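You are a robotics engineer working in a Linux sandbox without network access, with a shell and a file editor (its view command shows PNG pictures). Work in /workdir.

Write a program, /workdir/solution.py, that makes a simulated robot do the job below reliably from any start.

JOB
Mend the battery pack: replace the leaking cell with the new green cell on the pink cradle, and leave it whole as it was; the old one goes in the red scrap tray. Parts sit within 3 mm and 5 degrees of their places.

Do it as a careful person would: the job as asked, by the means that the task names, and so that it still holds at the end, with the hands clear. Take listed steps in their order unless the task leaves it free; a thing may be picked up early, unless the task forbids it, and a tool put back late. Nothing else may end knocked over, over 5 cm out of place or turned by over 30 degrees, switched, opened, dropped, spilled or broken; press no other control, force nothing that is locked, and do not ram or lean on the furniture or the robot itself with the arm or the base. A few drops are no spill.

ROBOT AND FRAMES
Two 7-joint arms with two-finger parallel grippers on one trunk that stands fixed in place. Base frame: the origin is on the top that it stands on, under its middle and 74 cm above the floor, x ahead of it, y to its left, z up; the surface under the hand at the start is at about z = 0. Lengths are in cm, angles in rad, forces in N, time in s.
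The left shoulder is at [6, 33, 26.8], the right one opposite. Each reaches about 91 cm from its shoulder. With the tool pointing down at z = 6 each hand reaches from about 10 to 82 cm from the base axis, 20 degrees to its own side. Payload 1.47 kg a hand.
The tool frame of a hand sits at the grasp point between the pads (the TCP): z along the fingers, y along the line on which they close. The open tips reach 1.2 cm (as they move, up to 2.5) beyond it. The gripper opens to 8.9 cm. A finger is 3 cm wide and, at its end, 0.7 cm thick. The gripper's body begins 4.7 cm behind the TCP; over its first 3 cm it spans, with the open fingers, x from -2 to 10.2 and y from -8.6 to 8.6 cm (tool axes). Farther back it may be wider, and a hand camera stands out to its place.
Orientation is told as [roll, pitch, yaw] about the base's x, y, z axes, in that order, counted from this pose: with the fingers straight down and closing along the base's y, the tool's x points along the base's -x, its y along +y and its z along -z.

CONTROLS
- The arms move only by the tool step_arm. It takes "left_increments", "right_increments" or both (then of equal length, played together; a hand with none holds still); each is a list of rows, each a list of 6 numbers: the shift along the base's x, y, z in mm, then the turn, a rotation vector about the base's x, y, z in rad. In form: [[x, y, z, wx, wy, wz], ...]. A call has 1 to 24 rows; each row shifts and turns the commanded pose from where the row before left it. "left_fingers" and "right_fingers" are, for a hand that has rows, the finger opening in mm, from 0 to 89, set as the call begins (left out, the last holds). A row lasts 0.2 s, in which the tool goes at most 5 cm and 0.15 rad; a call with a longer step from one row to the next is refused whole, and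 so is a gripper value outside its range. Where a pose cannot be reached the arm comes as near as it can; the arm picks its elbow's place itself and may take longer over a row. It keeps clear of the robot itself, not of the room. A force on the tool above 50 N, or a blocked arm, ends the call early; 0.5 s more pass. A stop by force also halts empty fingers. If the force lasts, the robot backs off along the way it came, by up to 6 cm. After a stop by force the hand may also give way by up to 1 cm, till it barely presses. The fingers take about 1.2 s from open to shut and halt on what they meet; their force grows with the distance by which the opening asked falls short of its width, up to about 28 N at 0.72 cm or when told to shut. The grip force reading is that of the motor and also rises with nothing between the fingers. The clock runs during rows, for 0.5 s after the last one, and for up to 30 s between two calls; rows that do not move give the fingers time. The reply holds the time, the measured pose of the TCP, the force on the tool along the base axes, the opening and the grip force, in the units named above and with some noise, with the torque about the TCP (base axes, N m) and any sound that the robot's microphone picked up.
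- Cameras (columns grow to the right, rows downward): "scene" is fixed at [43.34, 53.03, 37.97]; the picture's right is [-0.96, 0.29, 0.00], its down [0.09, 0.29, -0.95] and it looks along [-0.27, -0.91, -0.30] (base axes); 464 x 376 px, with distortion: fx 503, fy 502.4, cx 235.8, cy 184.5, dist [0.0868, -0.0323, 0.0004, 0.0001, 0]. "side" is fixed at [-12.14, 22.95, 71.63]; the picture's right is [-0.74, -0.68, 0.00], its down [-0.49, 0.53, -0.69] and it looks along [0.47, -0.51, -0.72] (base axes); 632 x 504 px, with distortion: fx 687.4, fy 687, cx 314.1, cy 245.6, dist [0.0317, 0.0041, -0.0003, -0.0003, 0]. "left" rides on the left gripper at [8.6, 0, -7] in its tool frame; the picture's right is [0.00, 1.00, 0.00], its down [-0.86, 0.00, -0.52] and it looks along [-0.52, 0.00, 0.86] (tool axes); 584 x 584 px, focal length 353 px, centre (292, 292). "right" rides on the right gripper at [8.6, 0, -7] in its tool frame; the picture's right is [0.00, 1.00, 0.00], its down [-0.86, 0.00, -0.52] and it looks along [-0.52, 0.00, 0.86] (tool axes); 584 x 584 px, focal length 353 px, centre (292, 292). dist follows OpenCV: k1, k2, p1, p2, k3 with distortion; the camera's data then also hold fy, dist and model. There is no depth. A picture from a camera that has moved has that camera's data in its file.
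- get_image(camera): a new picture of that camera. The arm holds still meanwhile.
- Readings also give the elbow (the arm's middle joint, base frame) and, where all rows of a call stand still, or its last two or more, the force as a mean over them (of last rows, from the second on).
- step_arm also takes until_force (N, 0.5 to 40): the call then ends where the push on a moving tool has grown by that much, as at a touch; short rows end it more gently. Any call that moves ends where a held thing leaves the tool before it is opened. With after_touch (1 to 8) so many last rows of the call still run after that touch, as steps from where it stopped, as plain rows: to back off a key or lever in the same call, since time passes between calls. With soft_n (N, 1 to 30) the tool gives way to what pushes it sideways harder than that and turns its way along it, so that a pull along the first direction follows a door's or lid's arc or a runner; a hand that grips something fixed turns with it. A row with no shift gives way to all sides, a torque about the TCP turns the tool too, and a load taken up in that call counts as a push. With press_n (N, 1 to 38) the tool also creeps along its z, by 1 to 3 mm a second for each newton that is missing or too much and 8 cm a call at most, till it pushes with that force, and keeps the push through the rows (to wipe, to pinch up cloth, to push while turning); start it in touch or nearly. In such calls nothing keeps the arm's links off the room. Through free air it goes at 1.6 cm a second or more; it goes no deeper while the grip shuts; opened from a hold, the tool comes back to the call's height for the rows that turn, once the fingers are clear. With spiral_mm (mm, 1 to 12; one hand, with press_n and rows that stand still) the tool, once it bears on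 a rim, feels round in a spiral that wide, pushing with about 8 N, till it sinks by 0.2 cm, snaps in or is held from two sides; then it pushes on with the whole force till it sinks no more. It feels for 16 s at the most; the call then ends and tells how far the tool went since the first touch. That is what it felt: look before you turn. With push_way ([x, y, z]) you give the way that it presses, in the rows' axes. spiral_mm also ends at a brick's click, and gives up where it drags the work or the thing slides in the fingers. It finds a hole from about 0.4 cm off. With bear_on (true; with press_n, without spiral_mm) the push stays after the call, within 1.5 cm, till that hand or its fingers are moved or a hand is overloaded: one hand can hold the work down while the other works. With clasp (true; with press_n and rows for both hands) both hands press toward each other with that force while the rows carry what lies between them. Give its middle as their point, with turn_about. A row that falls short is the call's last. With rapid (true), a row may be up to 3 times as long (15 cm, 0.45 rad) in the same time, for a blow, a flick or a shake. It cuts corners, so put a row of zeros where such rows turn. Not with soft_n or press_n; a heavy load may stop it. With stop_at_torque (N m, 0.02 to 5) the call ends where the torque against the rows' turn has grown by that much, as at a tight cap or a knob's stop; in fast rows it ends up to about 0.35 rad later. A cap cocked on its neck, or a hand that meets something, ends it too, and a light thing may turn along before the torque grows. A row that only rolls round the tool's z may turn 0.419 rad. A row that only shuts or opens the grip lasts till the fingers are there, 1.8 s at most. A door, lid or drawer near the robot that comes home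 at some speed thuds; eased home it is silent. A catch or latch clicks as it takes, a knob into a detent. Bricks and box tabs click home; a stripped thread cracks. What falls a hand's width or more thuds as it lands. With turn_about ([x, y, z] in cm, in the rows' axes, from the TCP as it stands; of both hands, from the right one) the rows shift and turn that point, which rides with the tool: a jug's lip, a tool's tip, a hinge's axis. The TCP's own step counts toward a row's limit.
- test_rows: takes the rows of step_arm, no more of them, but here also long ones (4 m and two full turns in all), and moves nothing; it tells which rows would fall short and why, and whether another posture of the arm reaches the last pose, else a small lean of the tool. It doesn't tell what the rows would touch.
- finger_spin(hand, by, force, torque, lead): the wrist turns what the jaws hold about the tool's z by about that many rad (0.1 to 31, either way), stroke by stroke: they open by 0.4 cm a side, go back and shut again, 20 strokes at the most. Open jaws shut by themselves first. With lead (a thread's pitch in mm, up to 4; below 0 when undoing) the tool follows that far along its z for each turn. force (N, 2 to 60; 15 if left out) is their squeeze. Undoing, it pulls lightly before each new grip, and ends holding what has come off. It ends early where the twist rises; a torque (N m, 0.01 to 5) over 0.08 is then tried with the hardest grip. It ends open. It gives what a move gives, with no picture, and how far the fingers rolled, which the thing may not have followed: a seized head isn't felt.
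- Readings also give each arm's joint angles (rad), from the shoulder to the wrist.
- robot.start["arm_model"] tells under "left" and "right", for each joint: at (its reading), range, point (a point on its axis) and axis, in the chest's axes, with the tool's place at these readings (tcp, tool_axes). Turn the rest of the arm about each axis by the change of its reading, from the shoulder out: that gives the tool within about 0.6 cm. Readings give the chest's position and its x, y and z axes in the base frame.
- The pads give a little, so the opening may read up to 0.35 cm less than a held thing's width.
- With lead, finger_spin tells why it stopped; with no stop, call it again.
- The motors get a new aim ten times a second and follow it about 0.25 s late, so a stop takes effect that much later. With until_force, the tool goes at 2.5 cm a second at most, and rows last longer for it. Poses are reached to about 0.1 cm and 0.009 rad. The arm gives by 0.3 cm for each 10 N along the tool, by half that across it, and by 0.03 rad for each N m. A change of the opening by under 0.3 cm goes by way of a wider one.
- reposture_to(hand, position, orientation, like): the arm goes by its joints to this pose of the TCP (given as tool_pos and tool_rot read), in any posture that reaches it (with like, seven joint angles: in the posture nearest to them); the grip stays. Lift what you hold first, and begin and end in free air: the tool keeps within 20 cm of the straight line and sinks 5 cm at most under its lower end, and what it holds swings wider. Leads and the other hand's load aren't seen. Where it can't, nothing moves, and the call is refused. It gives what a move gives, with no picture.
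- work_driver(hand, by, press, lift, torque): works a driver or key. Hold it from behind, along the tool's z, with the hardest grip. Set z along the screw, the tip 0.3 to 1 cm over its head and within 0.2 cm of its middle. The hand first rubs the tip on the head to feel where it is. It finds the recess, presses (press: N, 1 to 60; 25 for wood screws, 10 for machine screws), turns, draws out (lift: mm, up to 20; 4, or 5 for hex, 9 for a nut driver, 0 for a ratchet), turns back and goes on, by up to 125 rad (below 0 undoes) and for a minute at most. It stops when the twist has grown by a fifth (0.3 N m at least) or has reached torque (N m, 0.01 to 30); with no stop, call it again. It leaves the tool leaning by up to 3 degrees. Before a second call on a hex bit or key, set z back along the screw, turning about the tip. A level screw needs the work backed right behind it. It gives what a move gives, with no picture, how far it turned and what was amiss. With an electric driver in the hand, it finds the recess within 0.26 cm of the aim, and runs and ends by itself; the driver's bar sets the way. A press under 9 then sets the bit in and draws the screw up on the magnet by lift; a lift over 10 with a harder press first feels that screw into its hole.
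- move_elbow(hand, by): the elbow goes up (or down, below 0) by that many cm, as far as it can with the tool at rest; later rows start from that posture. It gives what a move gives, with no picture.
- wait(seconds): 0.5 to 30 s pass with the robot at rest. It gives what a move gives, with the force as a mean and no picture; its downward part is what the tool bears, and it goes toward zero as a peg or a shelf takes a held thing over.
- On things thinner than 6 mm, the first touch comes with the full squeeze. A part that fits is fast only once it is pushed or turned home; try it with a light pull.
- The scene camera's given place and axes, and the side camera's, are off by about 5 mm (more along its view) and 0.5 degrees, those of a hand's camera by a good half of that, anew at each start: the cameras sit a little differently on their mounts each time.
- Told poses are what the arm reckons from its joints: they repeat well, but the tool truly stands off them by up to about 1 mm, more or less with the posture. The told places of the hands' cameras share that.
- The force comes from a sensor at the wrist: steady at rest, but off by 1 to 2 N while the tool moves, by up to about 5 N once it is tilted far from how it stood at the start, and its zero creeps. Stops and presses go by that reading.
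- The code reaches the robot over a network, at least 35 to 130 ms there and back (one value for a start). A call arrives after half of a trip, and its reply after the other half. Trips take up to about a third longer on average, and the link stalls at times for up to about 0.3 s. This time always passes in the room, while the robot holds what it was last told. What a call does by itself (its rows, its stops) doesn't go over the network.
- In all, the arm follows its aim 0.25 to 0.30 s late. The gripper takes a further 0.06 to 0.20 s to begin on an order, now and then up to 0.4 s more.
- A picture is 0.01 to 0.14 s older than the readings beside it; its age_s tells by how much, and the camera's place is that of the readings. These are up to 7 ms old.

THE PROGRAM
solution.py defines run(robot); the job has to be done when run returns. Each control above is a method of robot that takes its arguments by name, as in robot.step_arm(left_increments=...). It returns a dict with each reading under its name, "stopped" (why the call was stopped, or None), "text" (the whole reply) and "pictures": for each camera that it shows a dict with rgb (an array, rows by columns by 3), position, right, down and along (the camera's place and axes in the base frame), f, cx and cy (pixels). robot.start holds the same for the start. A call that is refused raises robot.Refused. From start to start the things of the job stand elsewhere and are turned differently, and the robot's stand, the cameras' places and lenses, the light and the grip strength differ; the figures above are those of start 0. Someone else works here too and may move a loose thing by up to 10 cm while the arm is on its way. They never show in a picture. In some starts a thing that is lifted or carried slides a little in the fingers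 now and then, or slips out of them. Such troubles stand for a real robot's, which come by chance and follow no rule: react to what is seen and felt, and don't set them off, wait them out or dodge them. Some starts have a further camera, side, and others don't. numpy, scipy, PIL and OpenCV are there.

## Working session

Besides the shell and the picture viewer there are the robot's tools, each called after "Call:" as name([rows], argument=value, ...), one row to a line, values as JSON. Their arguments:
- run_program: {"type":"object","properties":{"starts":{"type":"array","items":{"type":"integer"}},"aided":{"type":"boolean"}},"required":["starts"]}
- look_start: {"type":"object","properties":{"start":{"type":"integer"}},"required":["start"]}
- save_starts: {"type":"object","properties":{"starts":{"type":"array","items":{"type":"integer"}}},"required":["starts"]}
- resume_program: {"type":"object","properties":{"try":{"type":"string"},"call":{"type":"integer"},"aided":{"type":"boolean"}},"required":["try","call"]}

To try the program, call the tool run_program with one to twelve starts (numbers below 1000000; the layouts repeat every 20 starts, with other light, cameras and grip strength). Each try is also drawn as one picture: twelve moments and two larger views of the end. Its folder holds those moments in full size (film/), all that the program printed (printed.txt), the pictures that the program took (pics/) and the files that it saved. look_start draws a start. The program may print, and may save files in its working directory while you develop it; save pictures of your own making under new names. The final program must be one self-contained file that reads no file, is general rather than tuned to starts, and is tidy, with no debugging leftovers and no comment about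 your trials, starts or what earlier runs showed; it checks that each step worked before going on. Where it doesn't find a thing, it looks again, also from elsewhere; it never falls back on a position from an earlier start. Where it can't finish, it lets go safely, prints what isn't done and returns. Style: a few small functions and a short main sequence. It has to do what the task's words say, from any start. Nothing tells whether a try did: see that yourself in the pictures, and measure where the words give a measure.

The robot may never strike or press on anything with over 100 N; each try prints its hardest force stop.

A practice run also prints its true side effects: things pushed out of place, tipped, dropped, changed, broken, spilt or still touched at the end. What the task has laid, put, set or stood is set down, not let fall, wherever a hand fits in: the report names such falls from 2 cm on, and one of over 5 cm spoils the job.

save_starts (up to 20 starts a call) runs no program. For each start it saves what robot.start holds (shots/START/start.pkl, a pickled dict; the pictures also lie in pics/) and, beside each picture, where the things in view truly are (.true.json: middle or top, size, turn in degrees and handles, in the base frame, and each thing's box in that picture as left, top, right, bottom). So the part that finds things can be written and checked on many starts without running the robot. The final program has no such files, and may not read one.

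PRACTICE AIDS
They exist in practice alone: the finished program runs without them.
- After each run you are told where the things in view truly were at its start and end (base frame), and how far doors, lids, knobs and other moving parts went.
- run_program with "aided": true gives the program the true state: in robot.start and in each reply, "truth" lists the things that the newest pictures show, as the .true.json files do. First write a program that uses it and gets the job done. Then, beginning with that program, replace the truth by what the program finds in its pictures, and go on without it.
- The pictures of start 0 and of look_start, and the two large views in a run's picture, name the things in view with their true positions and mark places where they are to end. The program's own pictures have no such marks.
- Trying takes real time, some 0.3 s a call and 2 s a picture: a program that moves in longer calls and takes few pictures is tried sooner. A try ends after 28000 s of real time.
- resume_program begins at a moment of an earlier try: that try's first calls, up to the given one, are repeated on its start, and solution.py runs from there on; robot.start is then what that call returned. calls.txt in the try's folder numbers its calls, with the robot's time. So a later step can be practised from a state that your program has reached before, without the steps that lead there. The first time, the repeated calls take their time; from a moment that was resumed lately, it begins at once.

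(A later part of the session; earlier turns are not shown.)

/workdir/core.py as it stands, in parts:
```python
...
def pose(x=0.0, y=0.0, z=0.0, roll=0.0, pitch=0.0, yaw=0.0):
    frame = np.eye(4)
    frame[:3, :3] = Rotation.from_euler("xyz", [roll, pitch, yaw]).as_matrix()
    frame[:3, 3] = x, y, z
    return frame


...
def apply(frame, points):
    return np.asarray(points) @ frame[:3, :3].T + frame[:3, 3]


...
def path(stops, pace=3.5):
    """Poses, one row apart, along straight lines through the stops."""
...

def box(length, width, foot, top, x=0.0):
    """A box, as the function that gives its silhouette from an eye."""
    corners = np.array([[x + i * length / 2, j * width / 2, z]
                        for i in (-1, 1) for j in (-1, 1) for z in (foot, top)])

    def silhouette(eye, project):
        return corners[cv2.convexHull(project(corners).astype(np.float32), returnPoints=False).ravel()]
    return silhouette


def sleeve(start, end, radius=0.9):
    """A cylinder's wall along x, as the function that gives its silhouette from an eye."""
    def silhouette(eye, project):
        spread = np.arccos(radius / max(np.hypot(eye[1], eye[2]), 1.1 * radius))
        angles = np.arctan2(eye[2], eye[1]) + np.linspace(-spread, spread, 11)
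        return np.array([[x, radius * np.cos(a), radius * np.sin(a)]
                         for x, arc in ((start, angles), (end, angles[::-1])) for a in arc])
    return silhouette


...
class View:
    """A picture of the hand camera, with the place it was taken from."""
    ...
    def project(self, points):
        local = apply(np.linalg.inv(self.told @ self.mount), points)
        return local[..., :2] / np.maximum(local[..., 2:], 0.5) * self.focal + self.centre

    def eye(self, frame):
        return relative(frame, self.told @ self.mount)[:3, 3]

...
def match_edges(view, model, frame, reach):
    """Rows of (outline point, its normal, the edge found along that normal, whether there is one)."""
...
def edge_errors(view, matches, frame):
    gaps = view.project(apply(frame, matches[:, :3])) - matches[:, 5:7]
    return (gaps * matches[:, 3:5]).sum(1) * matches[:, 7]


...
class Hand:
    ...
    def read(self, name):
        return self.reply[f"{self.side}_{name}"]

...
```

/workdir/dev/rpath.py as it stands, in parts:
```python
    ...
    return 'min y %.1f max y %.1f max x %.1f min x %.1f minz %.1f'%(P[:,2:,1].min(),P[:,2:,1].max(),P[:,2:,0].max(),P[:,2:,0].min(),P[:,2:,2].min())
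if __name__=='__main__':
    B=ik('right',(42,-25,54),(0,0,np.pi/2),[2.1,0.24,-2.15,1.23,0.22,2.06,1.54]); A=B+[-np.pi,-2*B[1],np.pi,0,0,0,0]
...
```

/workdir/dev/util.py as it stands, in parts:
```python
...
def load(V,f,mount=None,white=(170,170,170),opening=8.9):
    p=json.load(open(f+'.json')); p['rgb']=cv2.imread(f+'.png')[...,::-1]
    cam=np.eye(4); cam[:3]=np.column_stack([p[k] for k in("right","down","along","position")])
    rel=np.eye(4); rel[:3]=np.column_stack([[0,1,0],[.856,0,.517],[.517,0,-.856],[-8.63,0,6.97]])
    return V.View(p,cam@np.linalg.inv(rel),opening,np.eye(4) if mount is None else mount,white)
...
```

```bash
cd /workdir && grep -v -E "settle|  at \(|check_hold|-> (True|False)" runs/010_start0/log.txt | cut -c1-170
```

```text
  3     5 joints [-1.025, -0.236, 0.958, 1.213, 0.216, 2.054, 1.592]
  4    10 joints [1.965, 0.291, -2.124, 1.206, 0.284, 2.073, 1.531]
  4    10 attempt  calibrate
  4    10  calibrate 
  4    10   search  lid
  8    17    fit v1 lid 0.89 (28.49 -11.57 0.98|0.000 0.000 1.571) err [ 0.19 -0.57  0.03] yaw -90.0 tilt 0
  8    17   fit v1 shell 0.65 (28.66 -11.42 0.00|0.000 0.000 1.560) err [ 0.35 -0.42  0.  ] yaw -90.0 tilt 0
 24    33 attempt  search new cell
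 24    33  search  new cell
 29    42   fit v6 green cell 0.93 (14.83 -15.29 0.90|0.000 0.000 4.385) err [-0.07  0.01  0.  ] yaw -109.0 tilt 0
 29    42 attempt  open_pack
 29    42  free_spot  lid
 33    44   -> (19.60 0.00 0.00|0.000 0.000 1.570)
 33    44  grip  lid True
 33    44   locate  lid True
 38    54    fit v8 lid 1.00 (28.23 -10.99 0.98|0.000 0.000 1.570) err [-0.07  0.01  0.03] yaw -90.0 tilt 0
 43    59   lower left (28.23 -10.99 3.58|0.000 0.000 4.712) 4
 45    63   in_hand (0.06 -0.05 -2.62|-0.000 -0.002 3.143) 5.88
 46    66  joints [2.262, 0.791, -2.042, 2.653, 0.684, 1.377, 1.229]
 47    67  lower right (28.99 -23.89 3.68|0.312 0.000 1.570) 4
 50    73  ## step_arm heard: pop
 52    77  joints [2.025, 0.276, -2.154, 1.215, 0.262, 2.061, 1.553]
 52    77  set_down  (19.60 0.00 0.00|0.000 0.000 1.570)
 56    80    fit v9 lid 1.00 (19.62 0.01 4.06|0.000 -0.003 1.569) err [-0.08  0.01  0.01] yaw -90.0 tilt 0
 56    80    in_hand (0.08 -0.06 -2.65|0.000 -0.005 3.142) 5.88
 61    84    fit v10 lid 1.00 (19.58 0.07 0.49|-0.009 -0.000 1.569) err [-0.03 -0.03  0.04] yaw -90.0 tilt 0
 61    84    in_hand (0.05 -0.06 -2.63|0.000 -0.003 3.142) 5.88
 61    84   lower left (19.66 0.06 2.13|0.000 -0.003 4.712)
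 62    86   -> 0.02
 62    86  release  (19.60 0.00 0.00|0.000 0.000 1.570)
 64    89  locate  shell
 69    97   fit v11 shell 0.63 (28.22 -10.90 0.00|0.000 0.000 1.570) err [0.01 0.1  0.  ] yaw -90.0 tilt 0
 69    97 attempt  find_leak
 69    97  find_leak 
 73   100   -> (0.00 1.70 1.20|0.000 0.000 3.142)
 73   100  -> (0.00 1.70 1.20|0.000 0.000 3.142)
 73   100 attempt  lay_aside guard board (0.00 0.00 2.50|0.000 0.000 0.000)
 73   100  free_spot  guard board
 77   102   -> (35.40 -10.80 0.00|0.000 0.000 1.570)
 77   102  grip  guard board
 77   102   locate  guard board False
 81   106    fit v14 board 0.87 (28.25 -10.94 2.50|0.000 0.000 1.571) err [-0.05  0.06  0.  ] yaw -90.0 tilt 0
 86   111   lower left (28.25 -10.94 5.08|0.000 0.000 1.571) 4
 88   115   in_hand (0.03 -0.01 -2.63|0.000 0.000 -0.000) 2.2
 88   115  set_down  (35.40 -10.80 0.00|0.000 0.000 1.570)
 92   117    fit v15 board 0.85 (35.30 -10.64 3.87|0.003 -0.016 1.562) err [-0.1   0.15 -0.23] yaw -90.0 tilt 0
 92   117    in_hand (0.12 0.10 -2.80|0.000 -0.014 -0.000) 2.2
 97   121    fit v16 board 0.82 (35.44 -10.85 0.45|-0.007 0.004 1.565) err [-0.06  0.15 -0.25] yaw -90.0 tilt 1
 97   121    in_hand (0.10 0.06 -2.82|-0.000 -0.013 0.000) 2.2
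 97   121   lower left (35.46 -10.86 2.32|-0.000 0.013 1.570)
 98   123   -> -0.12
 98   123  release  (35.40 -10.80 0.00|0.000 0.000 1.570)
100   126 attempt  lay_aside cell clamp (-3.45 0.00 1.10|0.000 0.000 0.000)
100   126  free_spot  cell clamp
104   130   -> (37.40 -20.80 0.00|0.000 0.000 1.570)
104   130  grip  cell clamp
104   130   locate  cell clamp False
108   133    fit v18 clamp 0.61 (28.29 -14.19 1.10|0.000 0.000 1.568) err [-0.01  0.21  0.  ] yaw -90.0 tilt 0
113   138   lower left (28.29 -14.19 4.02|0.000 0.000 1.568) 4
115   142   in_hand (-0.07 -0.01 -2.91|-0.007 -0.000 -0.006) 5.08
115   142  set_down  (37.40 -20.80 0.00|0.000 0.000 1.570)
119   145    fit v19 clamp 0.74 (37.24 -21.45 4.16|-0.005 0.095 1.567) err [-0.26 -0.28  0.36] yaw -90.0 tilt 0
119   145    in_hand (-0.67 0.27 -2.64|-0.007 0.095 -0.010) 5.08
124   149    fit v20 clamp 0.70 (37.42 -21.13 0.81|-0.007 0.178 1.567) err [-0.28 -0.51  0.5 ] yaw -90.0 tilt 6
124   149    in_hand (-0.99 0.29 -2.31|-0.015 0.274 -0.011) 5.08
129   153    fit v21 clamp 0.80 (37.36 -21.06 0.79|0.003 0.020 1.569) err [-0.34 -0.84  0.49] yaw -89.0 tilt 16
129   153    in_hand (-1.16 0.39 -2.17|-0.017 0.292 -0.017) 5.08
134   157    fit v22 clamp 0.90 (37.49 -20.71 0.58|0.000 0.083 1.563) err [-0.21 -0.55  0.38] yaw -89.0 tilt 10
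134   157    in_hand (-1.03 0.28 -2.17|-0.023 0.376 -0.028) 5.08
134   157   lower left (37.71 -20.63 1.89|0.014 -0.376 1.591)
135   158   -> 0.32
135   158  release  (37.40 -20.80 0.00|0.000 0.000 1.570)
137   161 attempt  lay_aside cell clamp (3.45 0.00 1.10|0.000 0.000 0.000)
137   161  free_spot  cell clamp
141   166   -> (36.00 -2.20 0.00|0.000 0.000 1.570)
141   166  grip  cell clamp
141   166   locate  cell clamp False
145   170    fit v24 clamp 0.96 (28.25 -7.53 1.10|0.000 0.000 1.576) err [-0.05 -0.03 -0.  ] yaw -90.0 tilt 0
150   175   lower left (28.25 -7.53 4.02|0.000 0.000 1.576) 4
152   179   in_hand (0.03 -0.00 -2.93|0.007 -0.000 0.000) 5.08
152   179  set_down  (36.00 -2.20 0.00|0.000 0.000 1.570)
156   182    fit v25 clamp 0.74 (35.93 -1.92 3.52|-0.000 0.005 1.573) err [-0.07  0.28 -0.28] yaw -90.0 tilt 0
156   182    in_hand (0.33 0.04 -3.25|0.007 0.003 0.000) 5.08
159   184    fit v26 clamp 0.76 (35.88 -2.58 0.89|-0.003 0.055 1.565) err [-0.12 -0.04  0.09] yaw -90.0 tilt 0
159   184    in_hand (-0.07 0.18 -2.87|0.006 0.053 -0.009) 5.08
164   187    fit v27 clamp 0.79 (35.85 -2.47 0.71|0.004 0.027 1.575) err [-0.25 -0.35  0.31] yaw -90.0 tilt 3
164   187    in_hand (-0.32 0.22 -2.64|0.007 0.083 -0.001) 5.08
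169   191    fit v28 clamp 0.79 (35.96 -2.26 0.56|-0.003 0.012 1.574) err [-0.24 -0.45  0.36] yaw -90.0 tilt 5
169   191    in_hand (-0.39 0.28 -2.55|0.007 0.103 0.001) 5.08
169   191   lower left (36.27 -2.08 2.08|-0.007 -0.103 1.570)
170   192   -> 0.46
170   192  release  (36.00 -2.20 0.00|0.000 0.000 1.570)
172   195 attempt  scrap (0.00 1.70 1.20|0.000 0.000 3.142)
172   195  search  scrap tray
176   200   fit v29 red scrap 0.92 (29.73 -33.16 0.00|0.000 0.000 -0.003) err [-0.07  0.04  0.  ] yaw 0.0 tilt 0
176   200  grip  leaking cell True
176   200   locate  leaking cell True
180   204    fit v30 leaking 0.87 (26.53 -10.97 1.20|0.000 0.000 4.710) err [-0.07  0.03  0.  ] yaw -90.0 tilt 6
185   209   lower left (26.53 -10.97 3.45|0.000 0.000 1.568) 4
187   213   in_hand (-0.03 0.04 -2.24|0.002 0.000 3.141) 1.8
187   213  set_down  (29.73 -33.16 1.30|-0.448 -0.000 -0.001) 1.00
191   220    fit v31 leaking 0.62 (29.27 -33.27 4.39|-0.445 0.021 -0.010) err [-0.43 -0.07 -0.41] yaw 0.0 tilt 32
191   220    in_hand (0.42 -0.05 -2.65|0.002 0.023 3.143) 1.8
193   221    fit v32 leaking 0.58 (29.93 -33.10 2.56|-0.452 -0.017 0.013) err [-0.07  0.   -0.14] yaw 1.0 tilt 32
193   221    in_hand (0.22 -0.04 -2.38|0.002 0.003 3.144) 1.8
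195   222    fit v33 leaking 0.55 (29.84 -33.14 2.35|-0.445 0.001 -0.006) err [-0.16 -0.04 -0.15] yaw 0.0 tilt 32
195   222    in_hand (0.13 -0.02 -2.37|0.002 0.007 3.142) 1.8
200   225    fit v34 leaking 0.56 (29.82 -33.12 2.42|-0.445 -0.004 0.007) err [-0.08 -0.02 -0.08] yaw 0.0 tilt 32
200   225    in_hand (0.11 -0.03 -2.33|0.002 0.000 3.143) 1.8
200   225   lower left (29.84 -32.17 2.91|0.450 0.001 3.140)
201   228   -> -0.10
202   229  release  (29.73 -33.16 1.30|-0.448 -0.000 -0.001)
204   232 attempt  install new cell (0.00 1.70 1.20|0.000 0.000 3.142) 2.00
204   232  grip  new cell True
204   232   locate  new cell True
209   239    fit v35 green cell 0.88 (14.82 -15.26 0.90|0.000 0.000 4.385) err [-0.08  0.04  0.  ] yaw -109.0 tilt 0
210   241   lower left (14.82 -15.26 3.15|0.000 0.000 1.244) 4
212   245   in_hand (0.05 0.01 -2.26|0.000 0.000 3.146) 1.8
212   245  locate  shell
217   249   fit v36 shell 0.60 (28.20 -10.88 0.00|0.000 0.000 1.570) err [-0.    0.12  0.  ] yaw -90.0 tilt 0
217   249  set_down  (26.50 -10.88 1.20|0.000 0.000 4.711) 2.00
220   250    fit v37 green cell 0.54 (26.44 -10.81 4.53|-0.000 0.005 4.711) err [-0.06  0.09  0.03] yaw -90.0 tilt 3
220   250    in_hand (0.13 0.06 -2.24|-0.000 0.007 3.142) 1.8
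225   254    fit v38 green cell 0.55 (26.54 -10.95 3.14|-0.004 -0.006 4.709) err [-0.06 -0.05  0.04] yaw -90.0 tilt 2
225   254    in_hand (0.08 0.08 -2.22|-0.000 0.003 3.138) 1.8
225   254   lower left (26.58 -10.95 2.92|-0.000 0.003 1.574)
226   257   -> 0.04
226   257  release  (26.50 -10.88 1.20|0.000 0.000 4.711)
228   260 attempt  install cell clamp (-3.45 0.00 1.10|0.000 0.000 0.000) 2.30
228   260  grip  cell clamp False
228   260   locate  cell clamp False
232   263    fit v39 clamp 0.91 (37.70 -19.99 0.00|0.000 0.000 1.585) err [-0.1   0.01  0.  ] yaw -89.0 tilt 0
236   265    fit v40 clamp 0.94 (37.71 -19.97 0.00|0.000 0.000 1.588) err [-0.09  0.03  0.  ] yaw -89.0 tilt 0
237   266   lower left (37.71 -19.97 2.92|0.000 0.000 1.588) 4
239   271   in_hand (0.01 -0.02 -2.87|-0.000 -0.002 0.001) 5.08
239   271  locate  shell
244   274   fit v41 shell 0.62 (28.22 -10.89 0.00|0.000 0.000 1.568) err [ 0.01  0.11 -0.  ] yaw -90.0 tilt 0
244   274  set_down  (28.21 -14.34 1.10|0.000 0.000 1.568) 2.30
247   276    fit v42 clamp 0.78 (27.99 -14.37 3.79|-0.001 0.054 1.563) err [-0.11 -0.04  0.09] yaw -90.0 tilt 0
247   276    in_hand (-0.09 0.16 -3.04|-0.000 0.050 -0.004) 5.08
252   279    fit v43 clamp 0.73 (28.15 -14.57 3.62|-0.004 0.033 1.565) err [-0.25 -0.25  0.31] yaw -90.0 tilt 2
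252   279    in_hand (-0.38 0.22 -2.77|-0.000 0.078 -0.004) 5.08
255   281    fit v44 clamp 0.72 (28.22 -14.01 3.16|0.005 -0.034 1.561) err [-0.18 -0.04  0.06] yaw -90.0 tilt 4
255   281    in_hand (-0.10 0.17 -3.03|-0.000 0.045 -0.008) 5.08
260   285    fit v45 clamp 0.72 (28.19 -14.45 3.40|0.007 0.004 1.580) err [-0.1  -0.05  0.1 ] yaw -89.0 tilt 2
260   285    in_hand (-0.10 0.15 -3.02|-0.000 0.042 -0.001) 5.08
260   285   lower left (28.36 -14.36 3.62|0.000 -0.042 1.569)
261   287   -> 1.89
261   287  locate  shell
266   289   fit v46 shell 0.65 (28.28 -10.80 0.00|0.000 0.000 1.572) err [-0.02  0.1  -0.  ] yaw -90.0 tilt 0
266   289  set_down  (28.28 -14.25 1.10|0.000 0.000 1.572) 2.30
269   290    fit v47 clamp 0.73 (28.18 -14.28 3.78|0.002 0.003 1.571) err [-0.11 -0.08  0.08] yaw -90.0 tilt 2
269   290    in_hand (-0.09 0.14 -3.04|-0.000 0.042 -0.003) 5.08
273   293    fit v48 clamp 0.73 (28.29 -14.26 3.41|0.002 0.006 1.571) err [-0.21 -0.06  0.11] yaw -90.0 tilt 2
273   293    in_hand (-0.11 0.16 -3.01|-0.001 0.045 -0.004) 5.08
273   293   lower left (28.44 -14.27 3.61|0.000 -0.045 1.576)
274   295   -> 1.90
274   295  locate  shell
279   298   fit v49 shell 0.63 (28.28 -10.70 0.00|0.000 0.000 1.574) err [-0.01  0.1  -0.  ] yaw -90.0 tilt 0
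279   298  set_down  (28.29 -14.15 1.10|0.000 0.000 1.574) 2.30
282   299    fit v50 clamp 0.82 (28.20 -14.50 3.87|-0.000 0.053 1.576) err [-0.2  -0.36  0.37] yaw -89.0 tilt 2
282   299    in_hand (-0.46 0.25 -2.82|-0.001 0.097 -0.005) 5.08
287   303    fit v51 clamp 0.75 (28.17 -14.45 3.64|-0.000 0.035 1.566) err [-0.33 -0.63  0.54] yaw -90.0 tilt 5
287   303    in_hand (-0.66 0.30 -2.64|-0.001 0.129 -0.006) 5.08
292   306    fit v52 clamp 0.70 (28.28 -14.38 3.71|0.000 0.012 1.578) err [-0.32 -0.77  0.61] yaw -89.0 tilt 7
292   306    in_hand (-0.77 0.34 -2.53|-0.000 0.145 -0.004) 5.08
296   310    !! Trouble('the left hand did not get where it should')
296   310  free_hands 
296   310   set_down  (37.71 -19.97 0.00|0.000 0.000 1.588) 2.30
300   313     fit v53 clamp 0.62 (37.83 -19.97 4.37|-0.004 0.436 1.563) err [-0.17 -0.17  0.1 ] yaw -89.0 tilt 24
300   313     in_hand (-0.72 0.20 -2.29|-0.009 0.577 -0.035) 5.08
301   314     ## step_arm left hand out of reach, approached as far as the arm can: row 4 (row 4: the arm is stretched; short by 0.6 cm and 0.105 rad)
301   314     !! Trouble('the left hand did not get where it should')
301   314 Traceback (most recent call last):
  File "solution.py", line 639, in attempt
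    return step(bench, *arguments)
  File "solution.py", line 627, in install
    if bench.set_down(bench.shell.frame @ seat, above) < 0.35:
       ~~~~~~~~~~~~~~^^^^^^^^^^^^^^^^^^^^^^^^^^^^^^^^^
  File "solution.py", line 686, in g
    r = f(*a, **k)
  File "solution.py", line 539, in set_down
    ~~~~~~~~~~~~~~~~^^^^^^^^^^^^^^^^^^^^^^^^^^^^^^^^^^^^^^^^^^^^^^^^^^^^
  File "solution.py", line 686, in g
    r = f(*a, **k)
    self.move(target)
    ~~~~~~~~~^^^^^^^^
  File "solution.py", line 319, in move
    raise Trouble(f"the {self.side} hand did not get where it should")
<run_path>.Trouble: the left hand did not get where it should

During handling of the above exception, another exception occurred:

Traceback (most recent call last):
  File "solution.py", line 739, in run
    try: _run(_Robot(robot))
         ~~~~^^^^^^^^^^^^^^^
  File "solution.py", line 663, in run
    attempt(bench, install, clamp, seat, 2.3)
    ~~~~~~~^^^^^^^^^^^^^^^^^^^^^^^^^^^^^^^^^^
  File "solution.py", line 686, in g
    r = f(*a, **k)
  File "solution.py", line 642, in attempt
    bench.free_hands()
    ~~~~~~~~~~~~~~~~^^
  File "solution.py", line 686, in g
    r = f(*a, **k)
  File "solution.py", line 555, in free_hands
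    self.set_down(self.held.frame, above=2.3)
    ~~~~~~~~~~~~~^^^^^^^^^^^^^^^^^^^^^^^^^^^^
  File "solution.py", line 686, in g
    r = f(*a, **k)
  File "solution.py", line 539, in set_down
  File "solution.py", line 686, in g
    r = f(*a, **k)
  File "solution.py", line 319, in move
    raise Trouble(f"the {self.side} hand did not get where it should")
<run_path>.Trouble: the left hand did not get where it should

301   314 real 500.3954050540924 cpu 8.751677908
```

```bash
cd /workdir && ls runs/010_start0/pics | head -8; cat > dev/rv.py <<'E'
import sys,pickle,glob,cv2,numpy as np
sys.path.insert(0,'/workdir')
import core as C
np.set_printoptions(precision=3,suppress=True,linewidth=200)
_c={}
def view(run,n,mount=None):
    if run not in _c: _c[run]=(pickle.load(open(f'/workdir/runs/{run}/views.pkl','rb')),[f for f in sorted(glob.glob(f'/workdir/runs/{run}/pics/*_left.png')) if '/000_' not in f])
    V,F=_c[run]; meta,a,truth=V[n]; p=dict(meta,rgb=cv2.imread(F[n-1])[...,::-1])
    v=C.View(p,*a); v.truth=truth; v.raw=p['rgb']
    if mount is not None: v.mount=mount
    return v
def fits(run): return pickle.load(open(f'/workdir/runs/{run}/fits.pkl','rb'))
def draw(view,items,s=2,gain=190,crop=None):
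    im=cv2.resize(np.ascontiguousarray(view.raw[...,::-1]),None,fx=s,fy=s,interpolation=cv2.INTER_CUBIC)
    if gain!=190: im=(255*(im/255.)**gain).astype(np.uint8)
    for model,T in items:
        m=C.match_edges(view,model,T,3); e=C.edge_errors(view,m,T)
        for p,ok in zip(view.project(C.apply(T,m[:,:3])),(abs(e)<1.2)&(m[:,7]>0)):
            cv2.circle(im,tuple(int(round(v)) for v in (p+.5)*s-.5),1,(0,255,255) if ok else (255,0,255),-1)
    im=im[::-1,::-1]
    if crop: im=im[crop[1]*s:crop[3]*s,crop[0]*s:crop[2]*s]
    return np.ascontiguousarray(im)
def sheet(name,ims,cols):
    ims=list(ims)
    while len(ims)%cols: ims.append(ims[0]*0)
    cv2.imwrite(f'/workdir/pics/{name}.png',np.vstack([np.hstack(ims[i:i+cols]) for i in range(0,len(ims),cols)]))
M=lambda n:{"shell":C.SHELL,"lid":C.LID,"board":C.BOARD,"clamp":C.CLAMP,"green cell":C.NEW_CELL,"leaking":C.OLD_CELL,"red scrap":C.TRAY}.get(n)
if __name__=='__main__':
    # rv.py run cols scale x0,y0,x1,y1 views...
    run,cols,s=sys.argv[1],int(sys.argv[2]),int(sys.argv[3]); crop=eval(sys.argv[4]); F=fits(run); ims=[]
    for n in map(int,sys.argv[5:]):
        im=draw(view(run,n),[(M(f[1]),f[3]) for f in F if f[0]==n and M(f[1])],s,crop=crop); cv2.putText(im,f'v{n}',(3,14),0,.5,(0,255,255),1); ims.append(im)
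    sheet('a',ims,cols)
E
python3 dev/rv.py 010_start0 2 2 "(110,150,470,450)" 18 24 39 42 43 48
```

```text
000_left.json
000_left.png
000_right.json
000_right.png
000_scene.json
000_scene.png
000_side.json
000_side.png
```

View /workdir/pics/a.png

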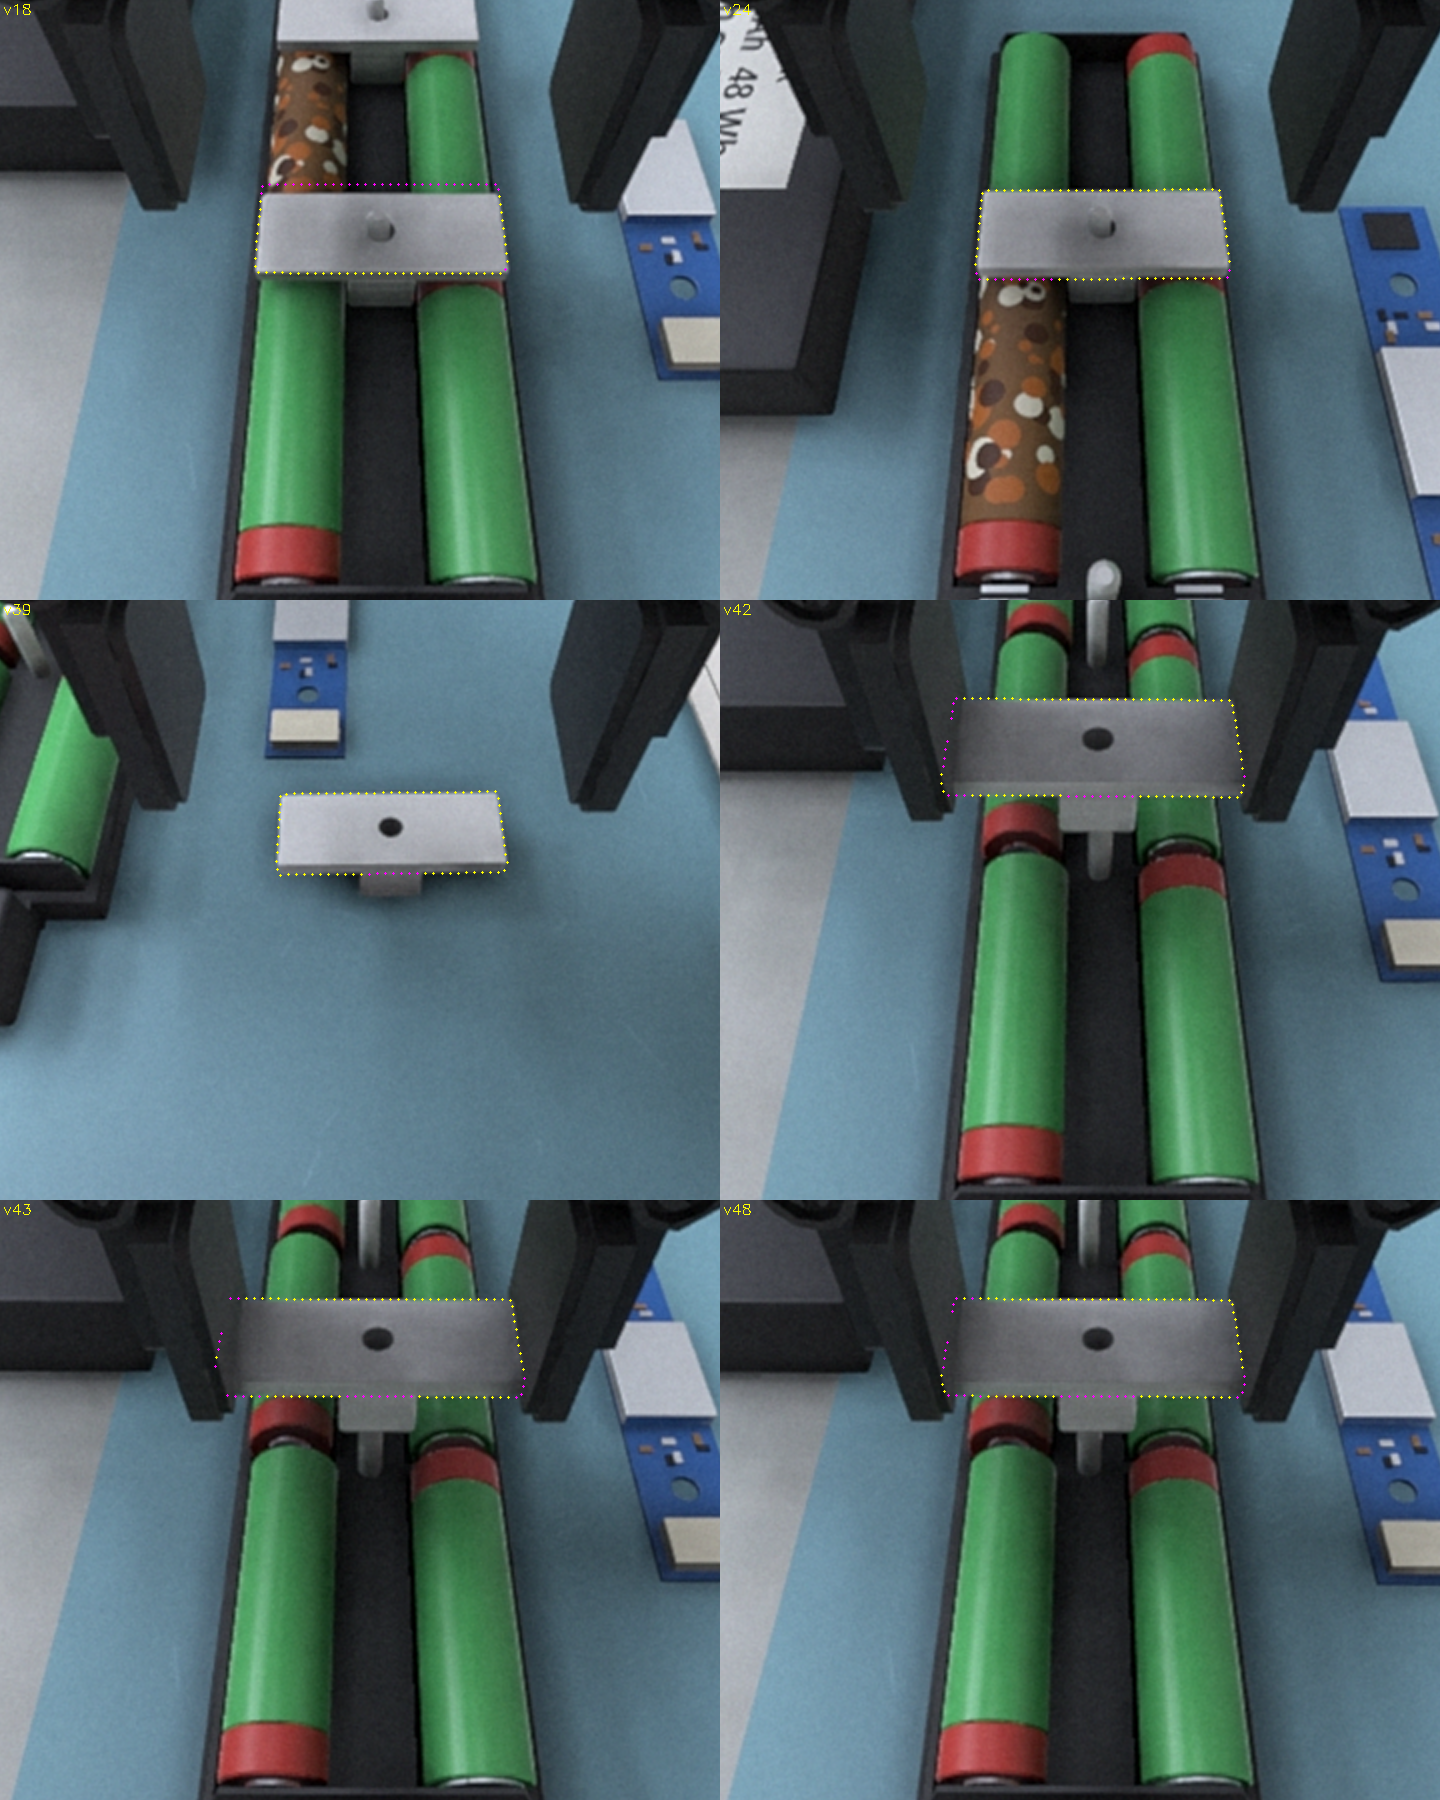

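```bash
cd /workdir && python3 - <<'E'
import sys; sys.path.insert(0,'dev')
from rv import *
run='010_start0'; F=fits(run)
ims=[draw(view(run,n),[(M(f[1]),f[3]) for f in F if f[0]==n],3,gain=0.6,crop=(180,60,400,584)) for n in (11,36)]
sheet('a',ims,2)
E
```

```text
(no output)
```

View /workdir/pics/a.png

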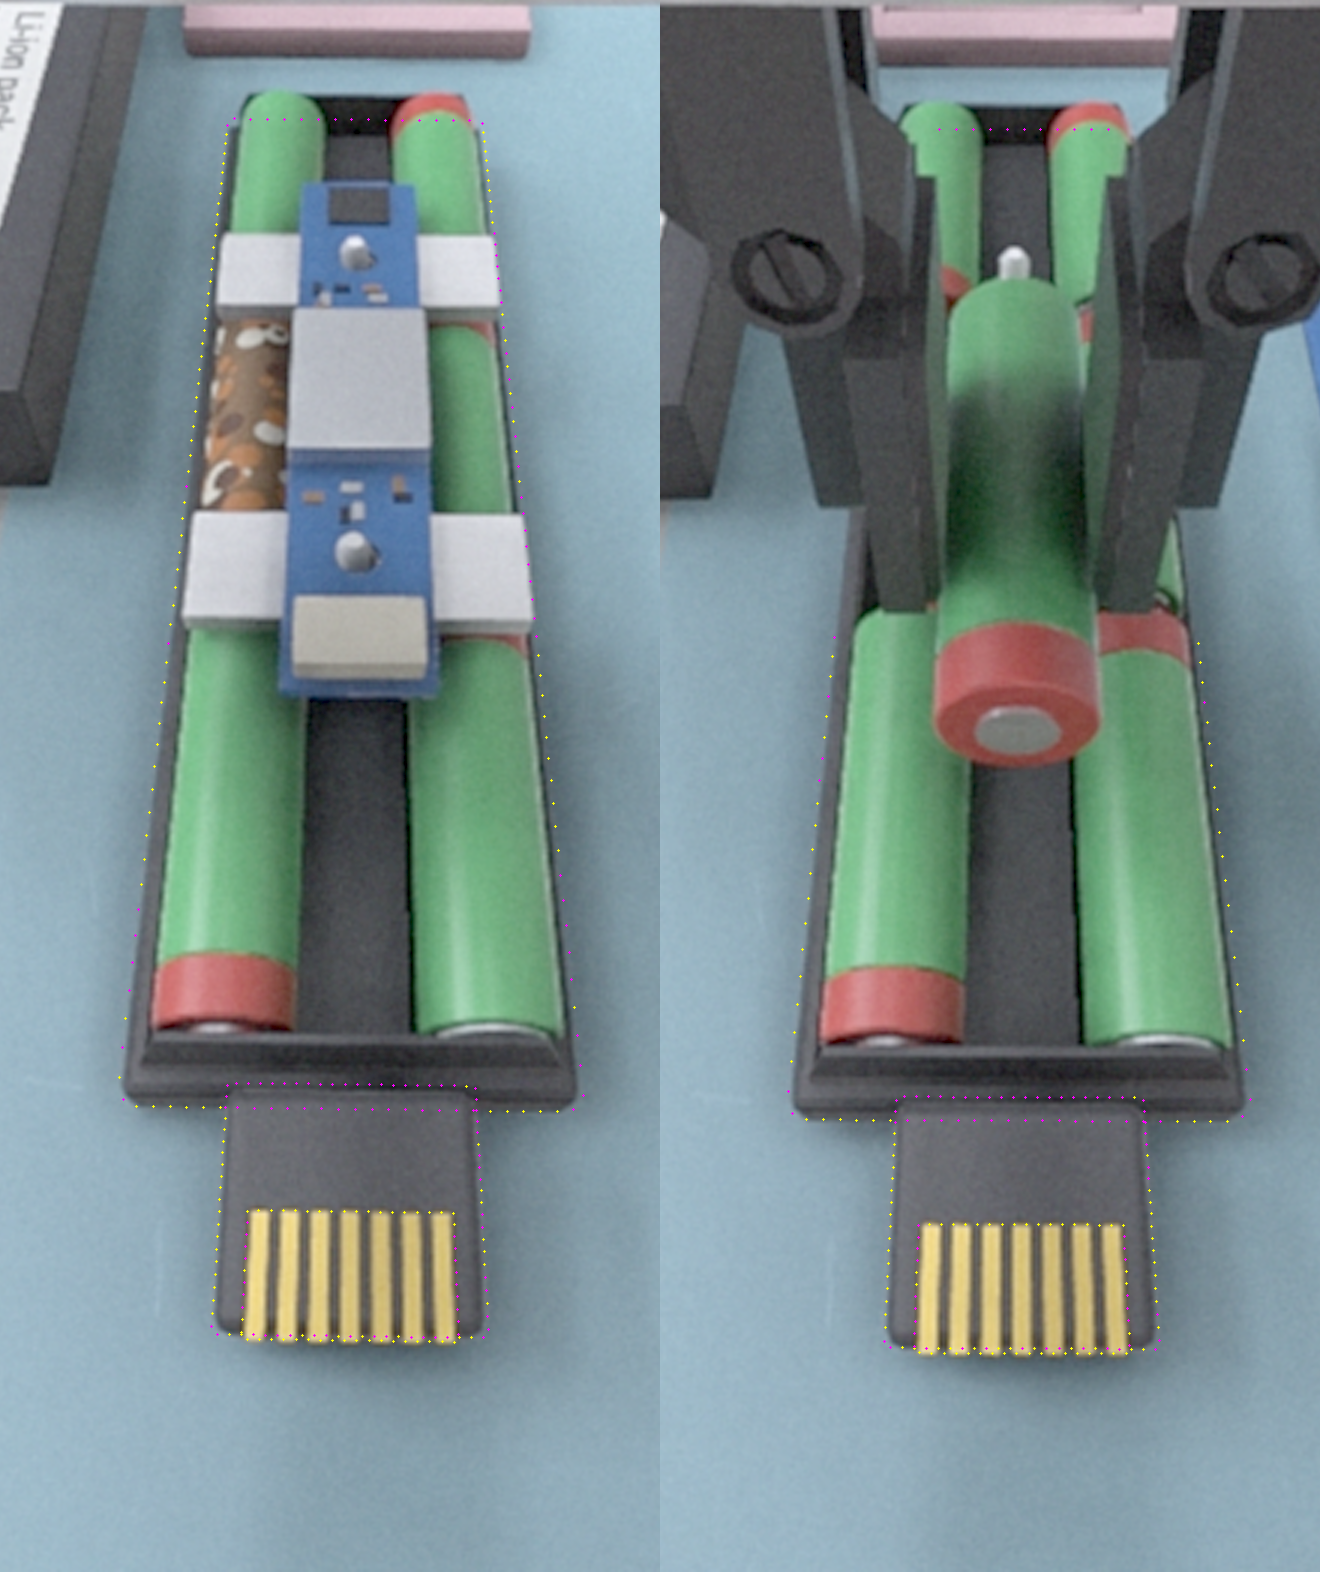

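```bash
cd /workdir && python3 - <<'E'
s=open('core.py').read()
a=s.index('def box('); b=s.index('def sleeve(')
s=s[:a]+'''def solid(corners):
    """A convex body, as the function that gives its silhouette from an eye."""
    corners = np.array(corners)
    return lambda eye, project: corners[cv2.convexHull(np.float32(project(corners)), returnPoints=False).ravel()]


def box(length, width, foot, top, x=0.0):
    return solid([[x + i * length / 2, j * width / 2, z] for i in (-1, 1) for j in (-1, 1) for z in (foot, top)])


def turned(x, *rings):
    """An upright round body through rings of (radius, height)."""
    return solid([[x + r * np.cos(a), r * np.sin(a), z] for r, z in rings for a in np.arange(16) * np.pi / 8])


'''+s[b:]
s=s.replace('def turned(x','def upright(x')
open('core.py','w').write(s)
E
cat > dev/ba.py <<'E'
from rv import *
from scipy.optimize import least_squares
from scipy.sparse import lil_matrix
def ba(obs,P0,build,sig=None,reaches=(4,3,2),verbose=True):
    """obs: list of (run, view no, key, group, frame0); build(P,key)->model; one planar pose per (run,group)"""
    names=list(P0); runs=sorted({o[0] for o in obs}); groups=sorted({(o[0],o[3]) for o in obs}); vs=sorted({o[:2] for o in obs})
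    V={k:view(*k) for k in vs}; m0={r:view(r,7).mount.copy() for r in runs}
    n0=len(names); n1=n0+6*len(runs); n2=n1+3*len(groups); x=np.zeros(n2+3*len(vs))
    def P(x): return {k:P0[k]+v for k,v in zip(names,x)}
    def setup(x,o):
        r=n0+6*runs.index(o[0]); g=n1+3*groups.index((o[0],o[3])); w=n2+3*vs.index(o[:2]); v=V[o[:2]]
        v.mount=m0[o[0]]@C.pose(*x[r:r+6]); return v,C.pose(*x[w:w+3])@o[4]@C.pose(x[g],x[g+1],yaw=x[g+2]),[*range(n0),*range(r,r+6),*range(g,g+3),*range(w,w+3)]
    prior=1/np.r_[[(sig or {}).get(k,.3) for k in names],([.2]*3+[.005]*3)*len(runs),[.1,.1,.02]*len(groups),[.012]*3*len(vs)]
    def resid(x,o,E):
        v,T,_=setup(x,o); out=[]
        for (shape,cue),e in zip(build(P(x),o[2]),E):
            if not len(e): continue
            pr=lambda p:v.project(C.apply(T,p)); L=pr(shape(v.eye(T),pr)); D=np.roll(L,-1,0)-L
            t=np.clip(((e[:,None,5:7]-L)*D).sum(-1)/((D*D).sum(-1)+1e-9),0,1); G=L+t[...,None]*D-e[:,None,5:7]
            g=G[np.arange(len(e)),np.argmin((G*G).sum(-1),1)]; out.append((g*e[:,3:5]).sum(1))
        return np.concatenate(out) if out else np.zeros(0)
    for reach in reaches:
        EE=[]
        for o in obs:
            v,T,_=setup(x,o); E=[C.match_edges(v,[m],T,reach) for m in build(P(x),o[2])]; EE.append([e[e[:,7]>0] for e in E])
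        for it in range(3):
            H=np.diag(prior**2); b=prior**2*x; al=[]
            for o,E in zip(obs,EE):
                r=resid(x,o,E); idx=setup(x,o)[2]
                if not len(r): continue
                J=np.array([(resid(x+1e-3*(np.arange(len(x))==i),o,E)-r)/1e-3 for i in idx]).T; w=1/(1+(r/(reach/4))**2)/2
                H[np.ix_(idx,idx)]+=J.T@(J*w[:,None]); b[idx]+=J.T@(w*r); al.append(r)
            x=x-np.linalg.solve(H,b)
    sd=np.sqrt(np.diag(np.linalg.inv(H)))
    print('median px',np.median(abs(np.concatenate(al))).round(2),' '.join(f'{k}={v:.3f}±{s:.3f}' for (k,v),s in zip(P(x).items(),sd)))
    if verbose:
        for i,r in enumerate(runs): print(r,'dmount',x[n0+6*i:n0+6*i+6])
        for i,g in enumerate(groups): print(g,x[n1+3*i:n1+3*i+3])
    return P(x)
def tr(v,name): return [t for t in v.truth or [] if name in t['name'] and 'centre' in t]
E
cd dev && python3 - <<'E'
from ba import *
for run in ('010_start0','010_start9','010_start11'):
    N=len(pickle.load(open(f'../runs/{run}/views.pkl','rb'))); last=None
    for n in range(1,N+1):
        v=view(run,n); s=[(t['centre'],t['yaw']) for t in tr(v,'shell')]; l=[t['centre'][2]>2 and t['centre'][2]<2.4 for t in tr(v,'lid')]
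        st=(s,any(l),sum(abs(t['centre'][2]-1.8)<.1 for t in tr(v,'clamp')))
        if st!=last: print(run,n,st)
        last=st
E
```

```text
010_start0 1 ([([28.3, -12.3, 1.5], -90.0)], True, 0)
010_start0 9 ([([28.2, -12.3, 1.5], -90.0)], False, 2)
010_start0 10 ([([28.2, -12.3, 1.5], -90.0)], False, 1)
010_start0 11 ([([28.2, -12.3, 1.5], -90.0)], False, 2)
010_start0 19 ([([28.2, -12.3, 1.5], -90.0)], False, 0)
010_start0 23 ([([28.2, -12.3, 1.5], -90.0)], False, 1)
010_start0 25 ([([28.2, -12.3, 1.5], -90.0)], False, 0)
010_start0 46 ([([28.3, -12.2, 1.5], -90.0)], False, 0)
010_start0 49 ([([28.3, -12.1, 1.5], -90.0)], False, 0)
010_start0 52 ([([28.4, -11.9, 1.5], -90.0)], False, 0)
010_start9 1 ([([18.3, -17.3, 1.5], -90.0)], True, 0)
010_start9 10 ([([18.3, -17.3, 1.5], -90.0)], False, 2)
010_start9 16 ([([18.3, -17.3, 1.5], -90.0)], False, 1)
010_start9 18 ([([18.3, -17.3, 1.5], -90.0)], False, 2)
010_start9 20 ([([18.3, -17.3, 1.5], -90.0)], False, 1)
010_start9 22 ([([18.3, -17.3, 1.5], -90.0)], False, 2)
010_start9 24 ([([18.3, -17.3, 1.5], -90.0)], False, 1)
010_start11 1 ([([28.3, -17.3, 1.5], -90.0)], True, 0)
010_start11 9 ([([28.2, -17.3, 1.5], -90.0)], False, 1)
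010_start11 10 ([([28.2, -17.3, 1.5], -90.0)], False, 0)
010_start11 11 ([([28.2, -17.3, 1.5], -90.0)], False, 2)
010_start11 15 ([([28.1, -17.3, 1.5], -90.0)], False, 2)
010_start11 16 ([([28.1, -17.3, 1.5], -90.0)], False, 1)
010_start11 18 ([([28.1, -17.3, 1.5], -90.0)], False, 2)
010_start11 20 ([([28.1, -17.3, 1.5], -90.0)], False, 1)
010_start11 21 ([([28.1, -17.3, 1.5], -90.0)], False, 0)
010_start11 22 ([([28.1, -17.3, 1.5], -90.0)], False, 1)
010_start11 25 ([([28.1, -17.3, 1.5], -90.0)], False, 0)
010_start11 29 ([([28.1, -17.3, 1.5], -91.0)], False, 0)
010_start11 41 ([([28.1, -17.2, 1.5], -91.0)], False, 0)
```

```bash
cd /workdir/dev && time python3 - <<'E'
from ba import *
P0=dict(L=21.6,W=5.9,top=.92,foot=0.05,cx=-13.4,cw=3.0,ct=1.6,g0=-13.44,g1=-12.2,gw=2.34,gz=1.66,lx=0.,ll=13.,lw=3.6,lz=3.48,px=3.45,pr=.23,ps=2.85,pt=.12,pz=3.1,pf=.6)
def build(P,key):
    m=[(C.box(P['L'],P['W'],P['foot'],P['top']),'dark'),(C.box(-10.8-P['cx'],P['cw'],.2,P['ct'],(P['cx']-10.8)/2),'dark'),(C.box(P['g1']-P['g0'],P['gw'],P['gz'],P['gz'],(P['g0']+P['g1'])/2),'warm')]
    if key=='closed': return m[1:]+[(C.box(P['ll'],P['lw'],P['lz'],P['lz'],P['lx']),'white')]
    return m+[(C.upright(s*P['px'],(P['pr'],P['pf']),(P['pr'],P['ps']),(P['pt'],P['pz'])),'white') for s in(-1,1)]*2
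obs=[]
for run,(x,y) in (('010_start0',(28.3,-11)),('010_start9',(18.3,-16)),('010_start11',(28.3,-16))):
    obs+=[(run,n,'closed',0,C.pose(x,y,yaw=np.pi/2)) for n in (1,2,3,4,5,8)]
obs+=[('010_start0',n,'open',1,C.pose(28.2,-11,yaw=np.pi/2)) for n in (25,26,29,30,36,37,38,41,42)]
obs+=[('010_start11',n,'open',1,C.pose(28.1,-16,yaw=np.pi/2-.012)) for n in (29,30,33,34,35,36,37)]
ba(obs,P0,build,sig=dict(lx=.001),reaches=(5,3,2))
E
```

```text
median px 0.25 L=21.442±0.022 W=5.890±0.013 top=0.835±0.025 foot=0.219±0.026 cx=-13.352±0.009 cw=2.914±0.008 ct=1.842±0.029 g0=-13.416±0.008 g1=-12.170±0.007 gw=2.242±0.008 gz=1.862±0.020 lx=0.000±0.001 ll=13.034±0.012 lw=3.641±0.005 lz=3.529±0.017 px=3.452±0.007 pr=0.260±0.003 ps=2.967±0.021 pt=0.138±0.104 pz=3.103±0.088 pf=1.061±0.027
010_start0 dmount [-0.041  0.057 -0.119  0.002  0.002 -0.   ]
010_start11 dmount [-0.049  0.025 -0.096 -0.     0.003 -0.002]
010_start9 dmount [-0.064  0.049 -0.112  0.001  0.004 -0.   ]
('010_start0', 0) [0.002 0.066 0.   ]
('010_start0', 1) [0.051 0.008 0.001]
('010_start11', 0) [-0.067  0.083 -0.002]
('010_start11', 1) [-0.042  0.036  0.002]
('010_start9', 0) [0.065 0.081 0.002]
real	0m7.332s
user	0m6.881s
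sys	0m0.580s
```

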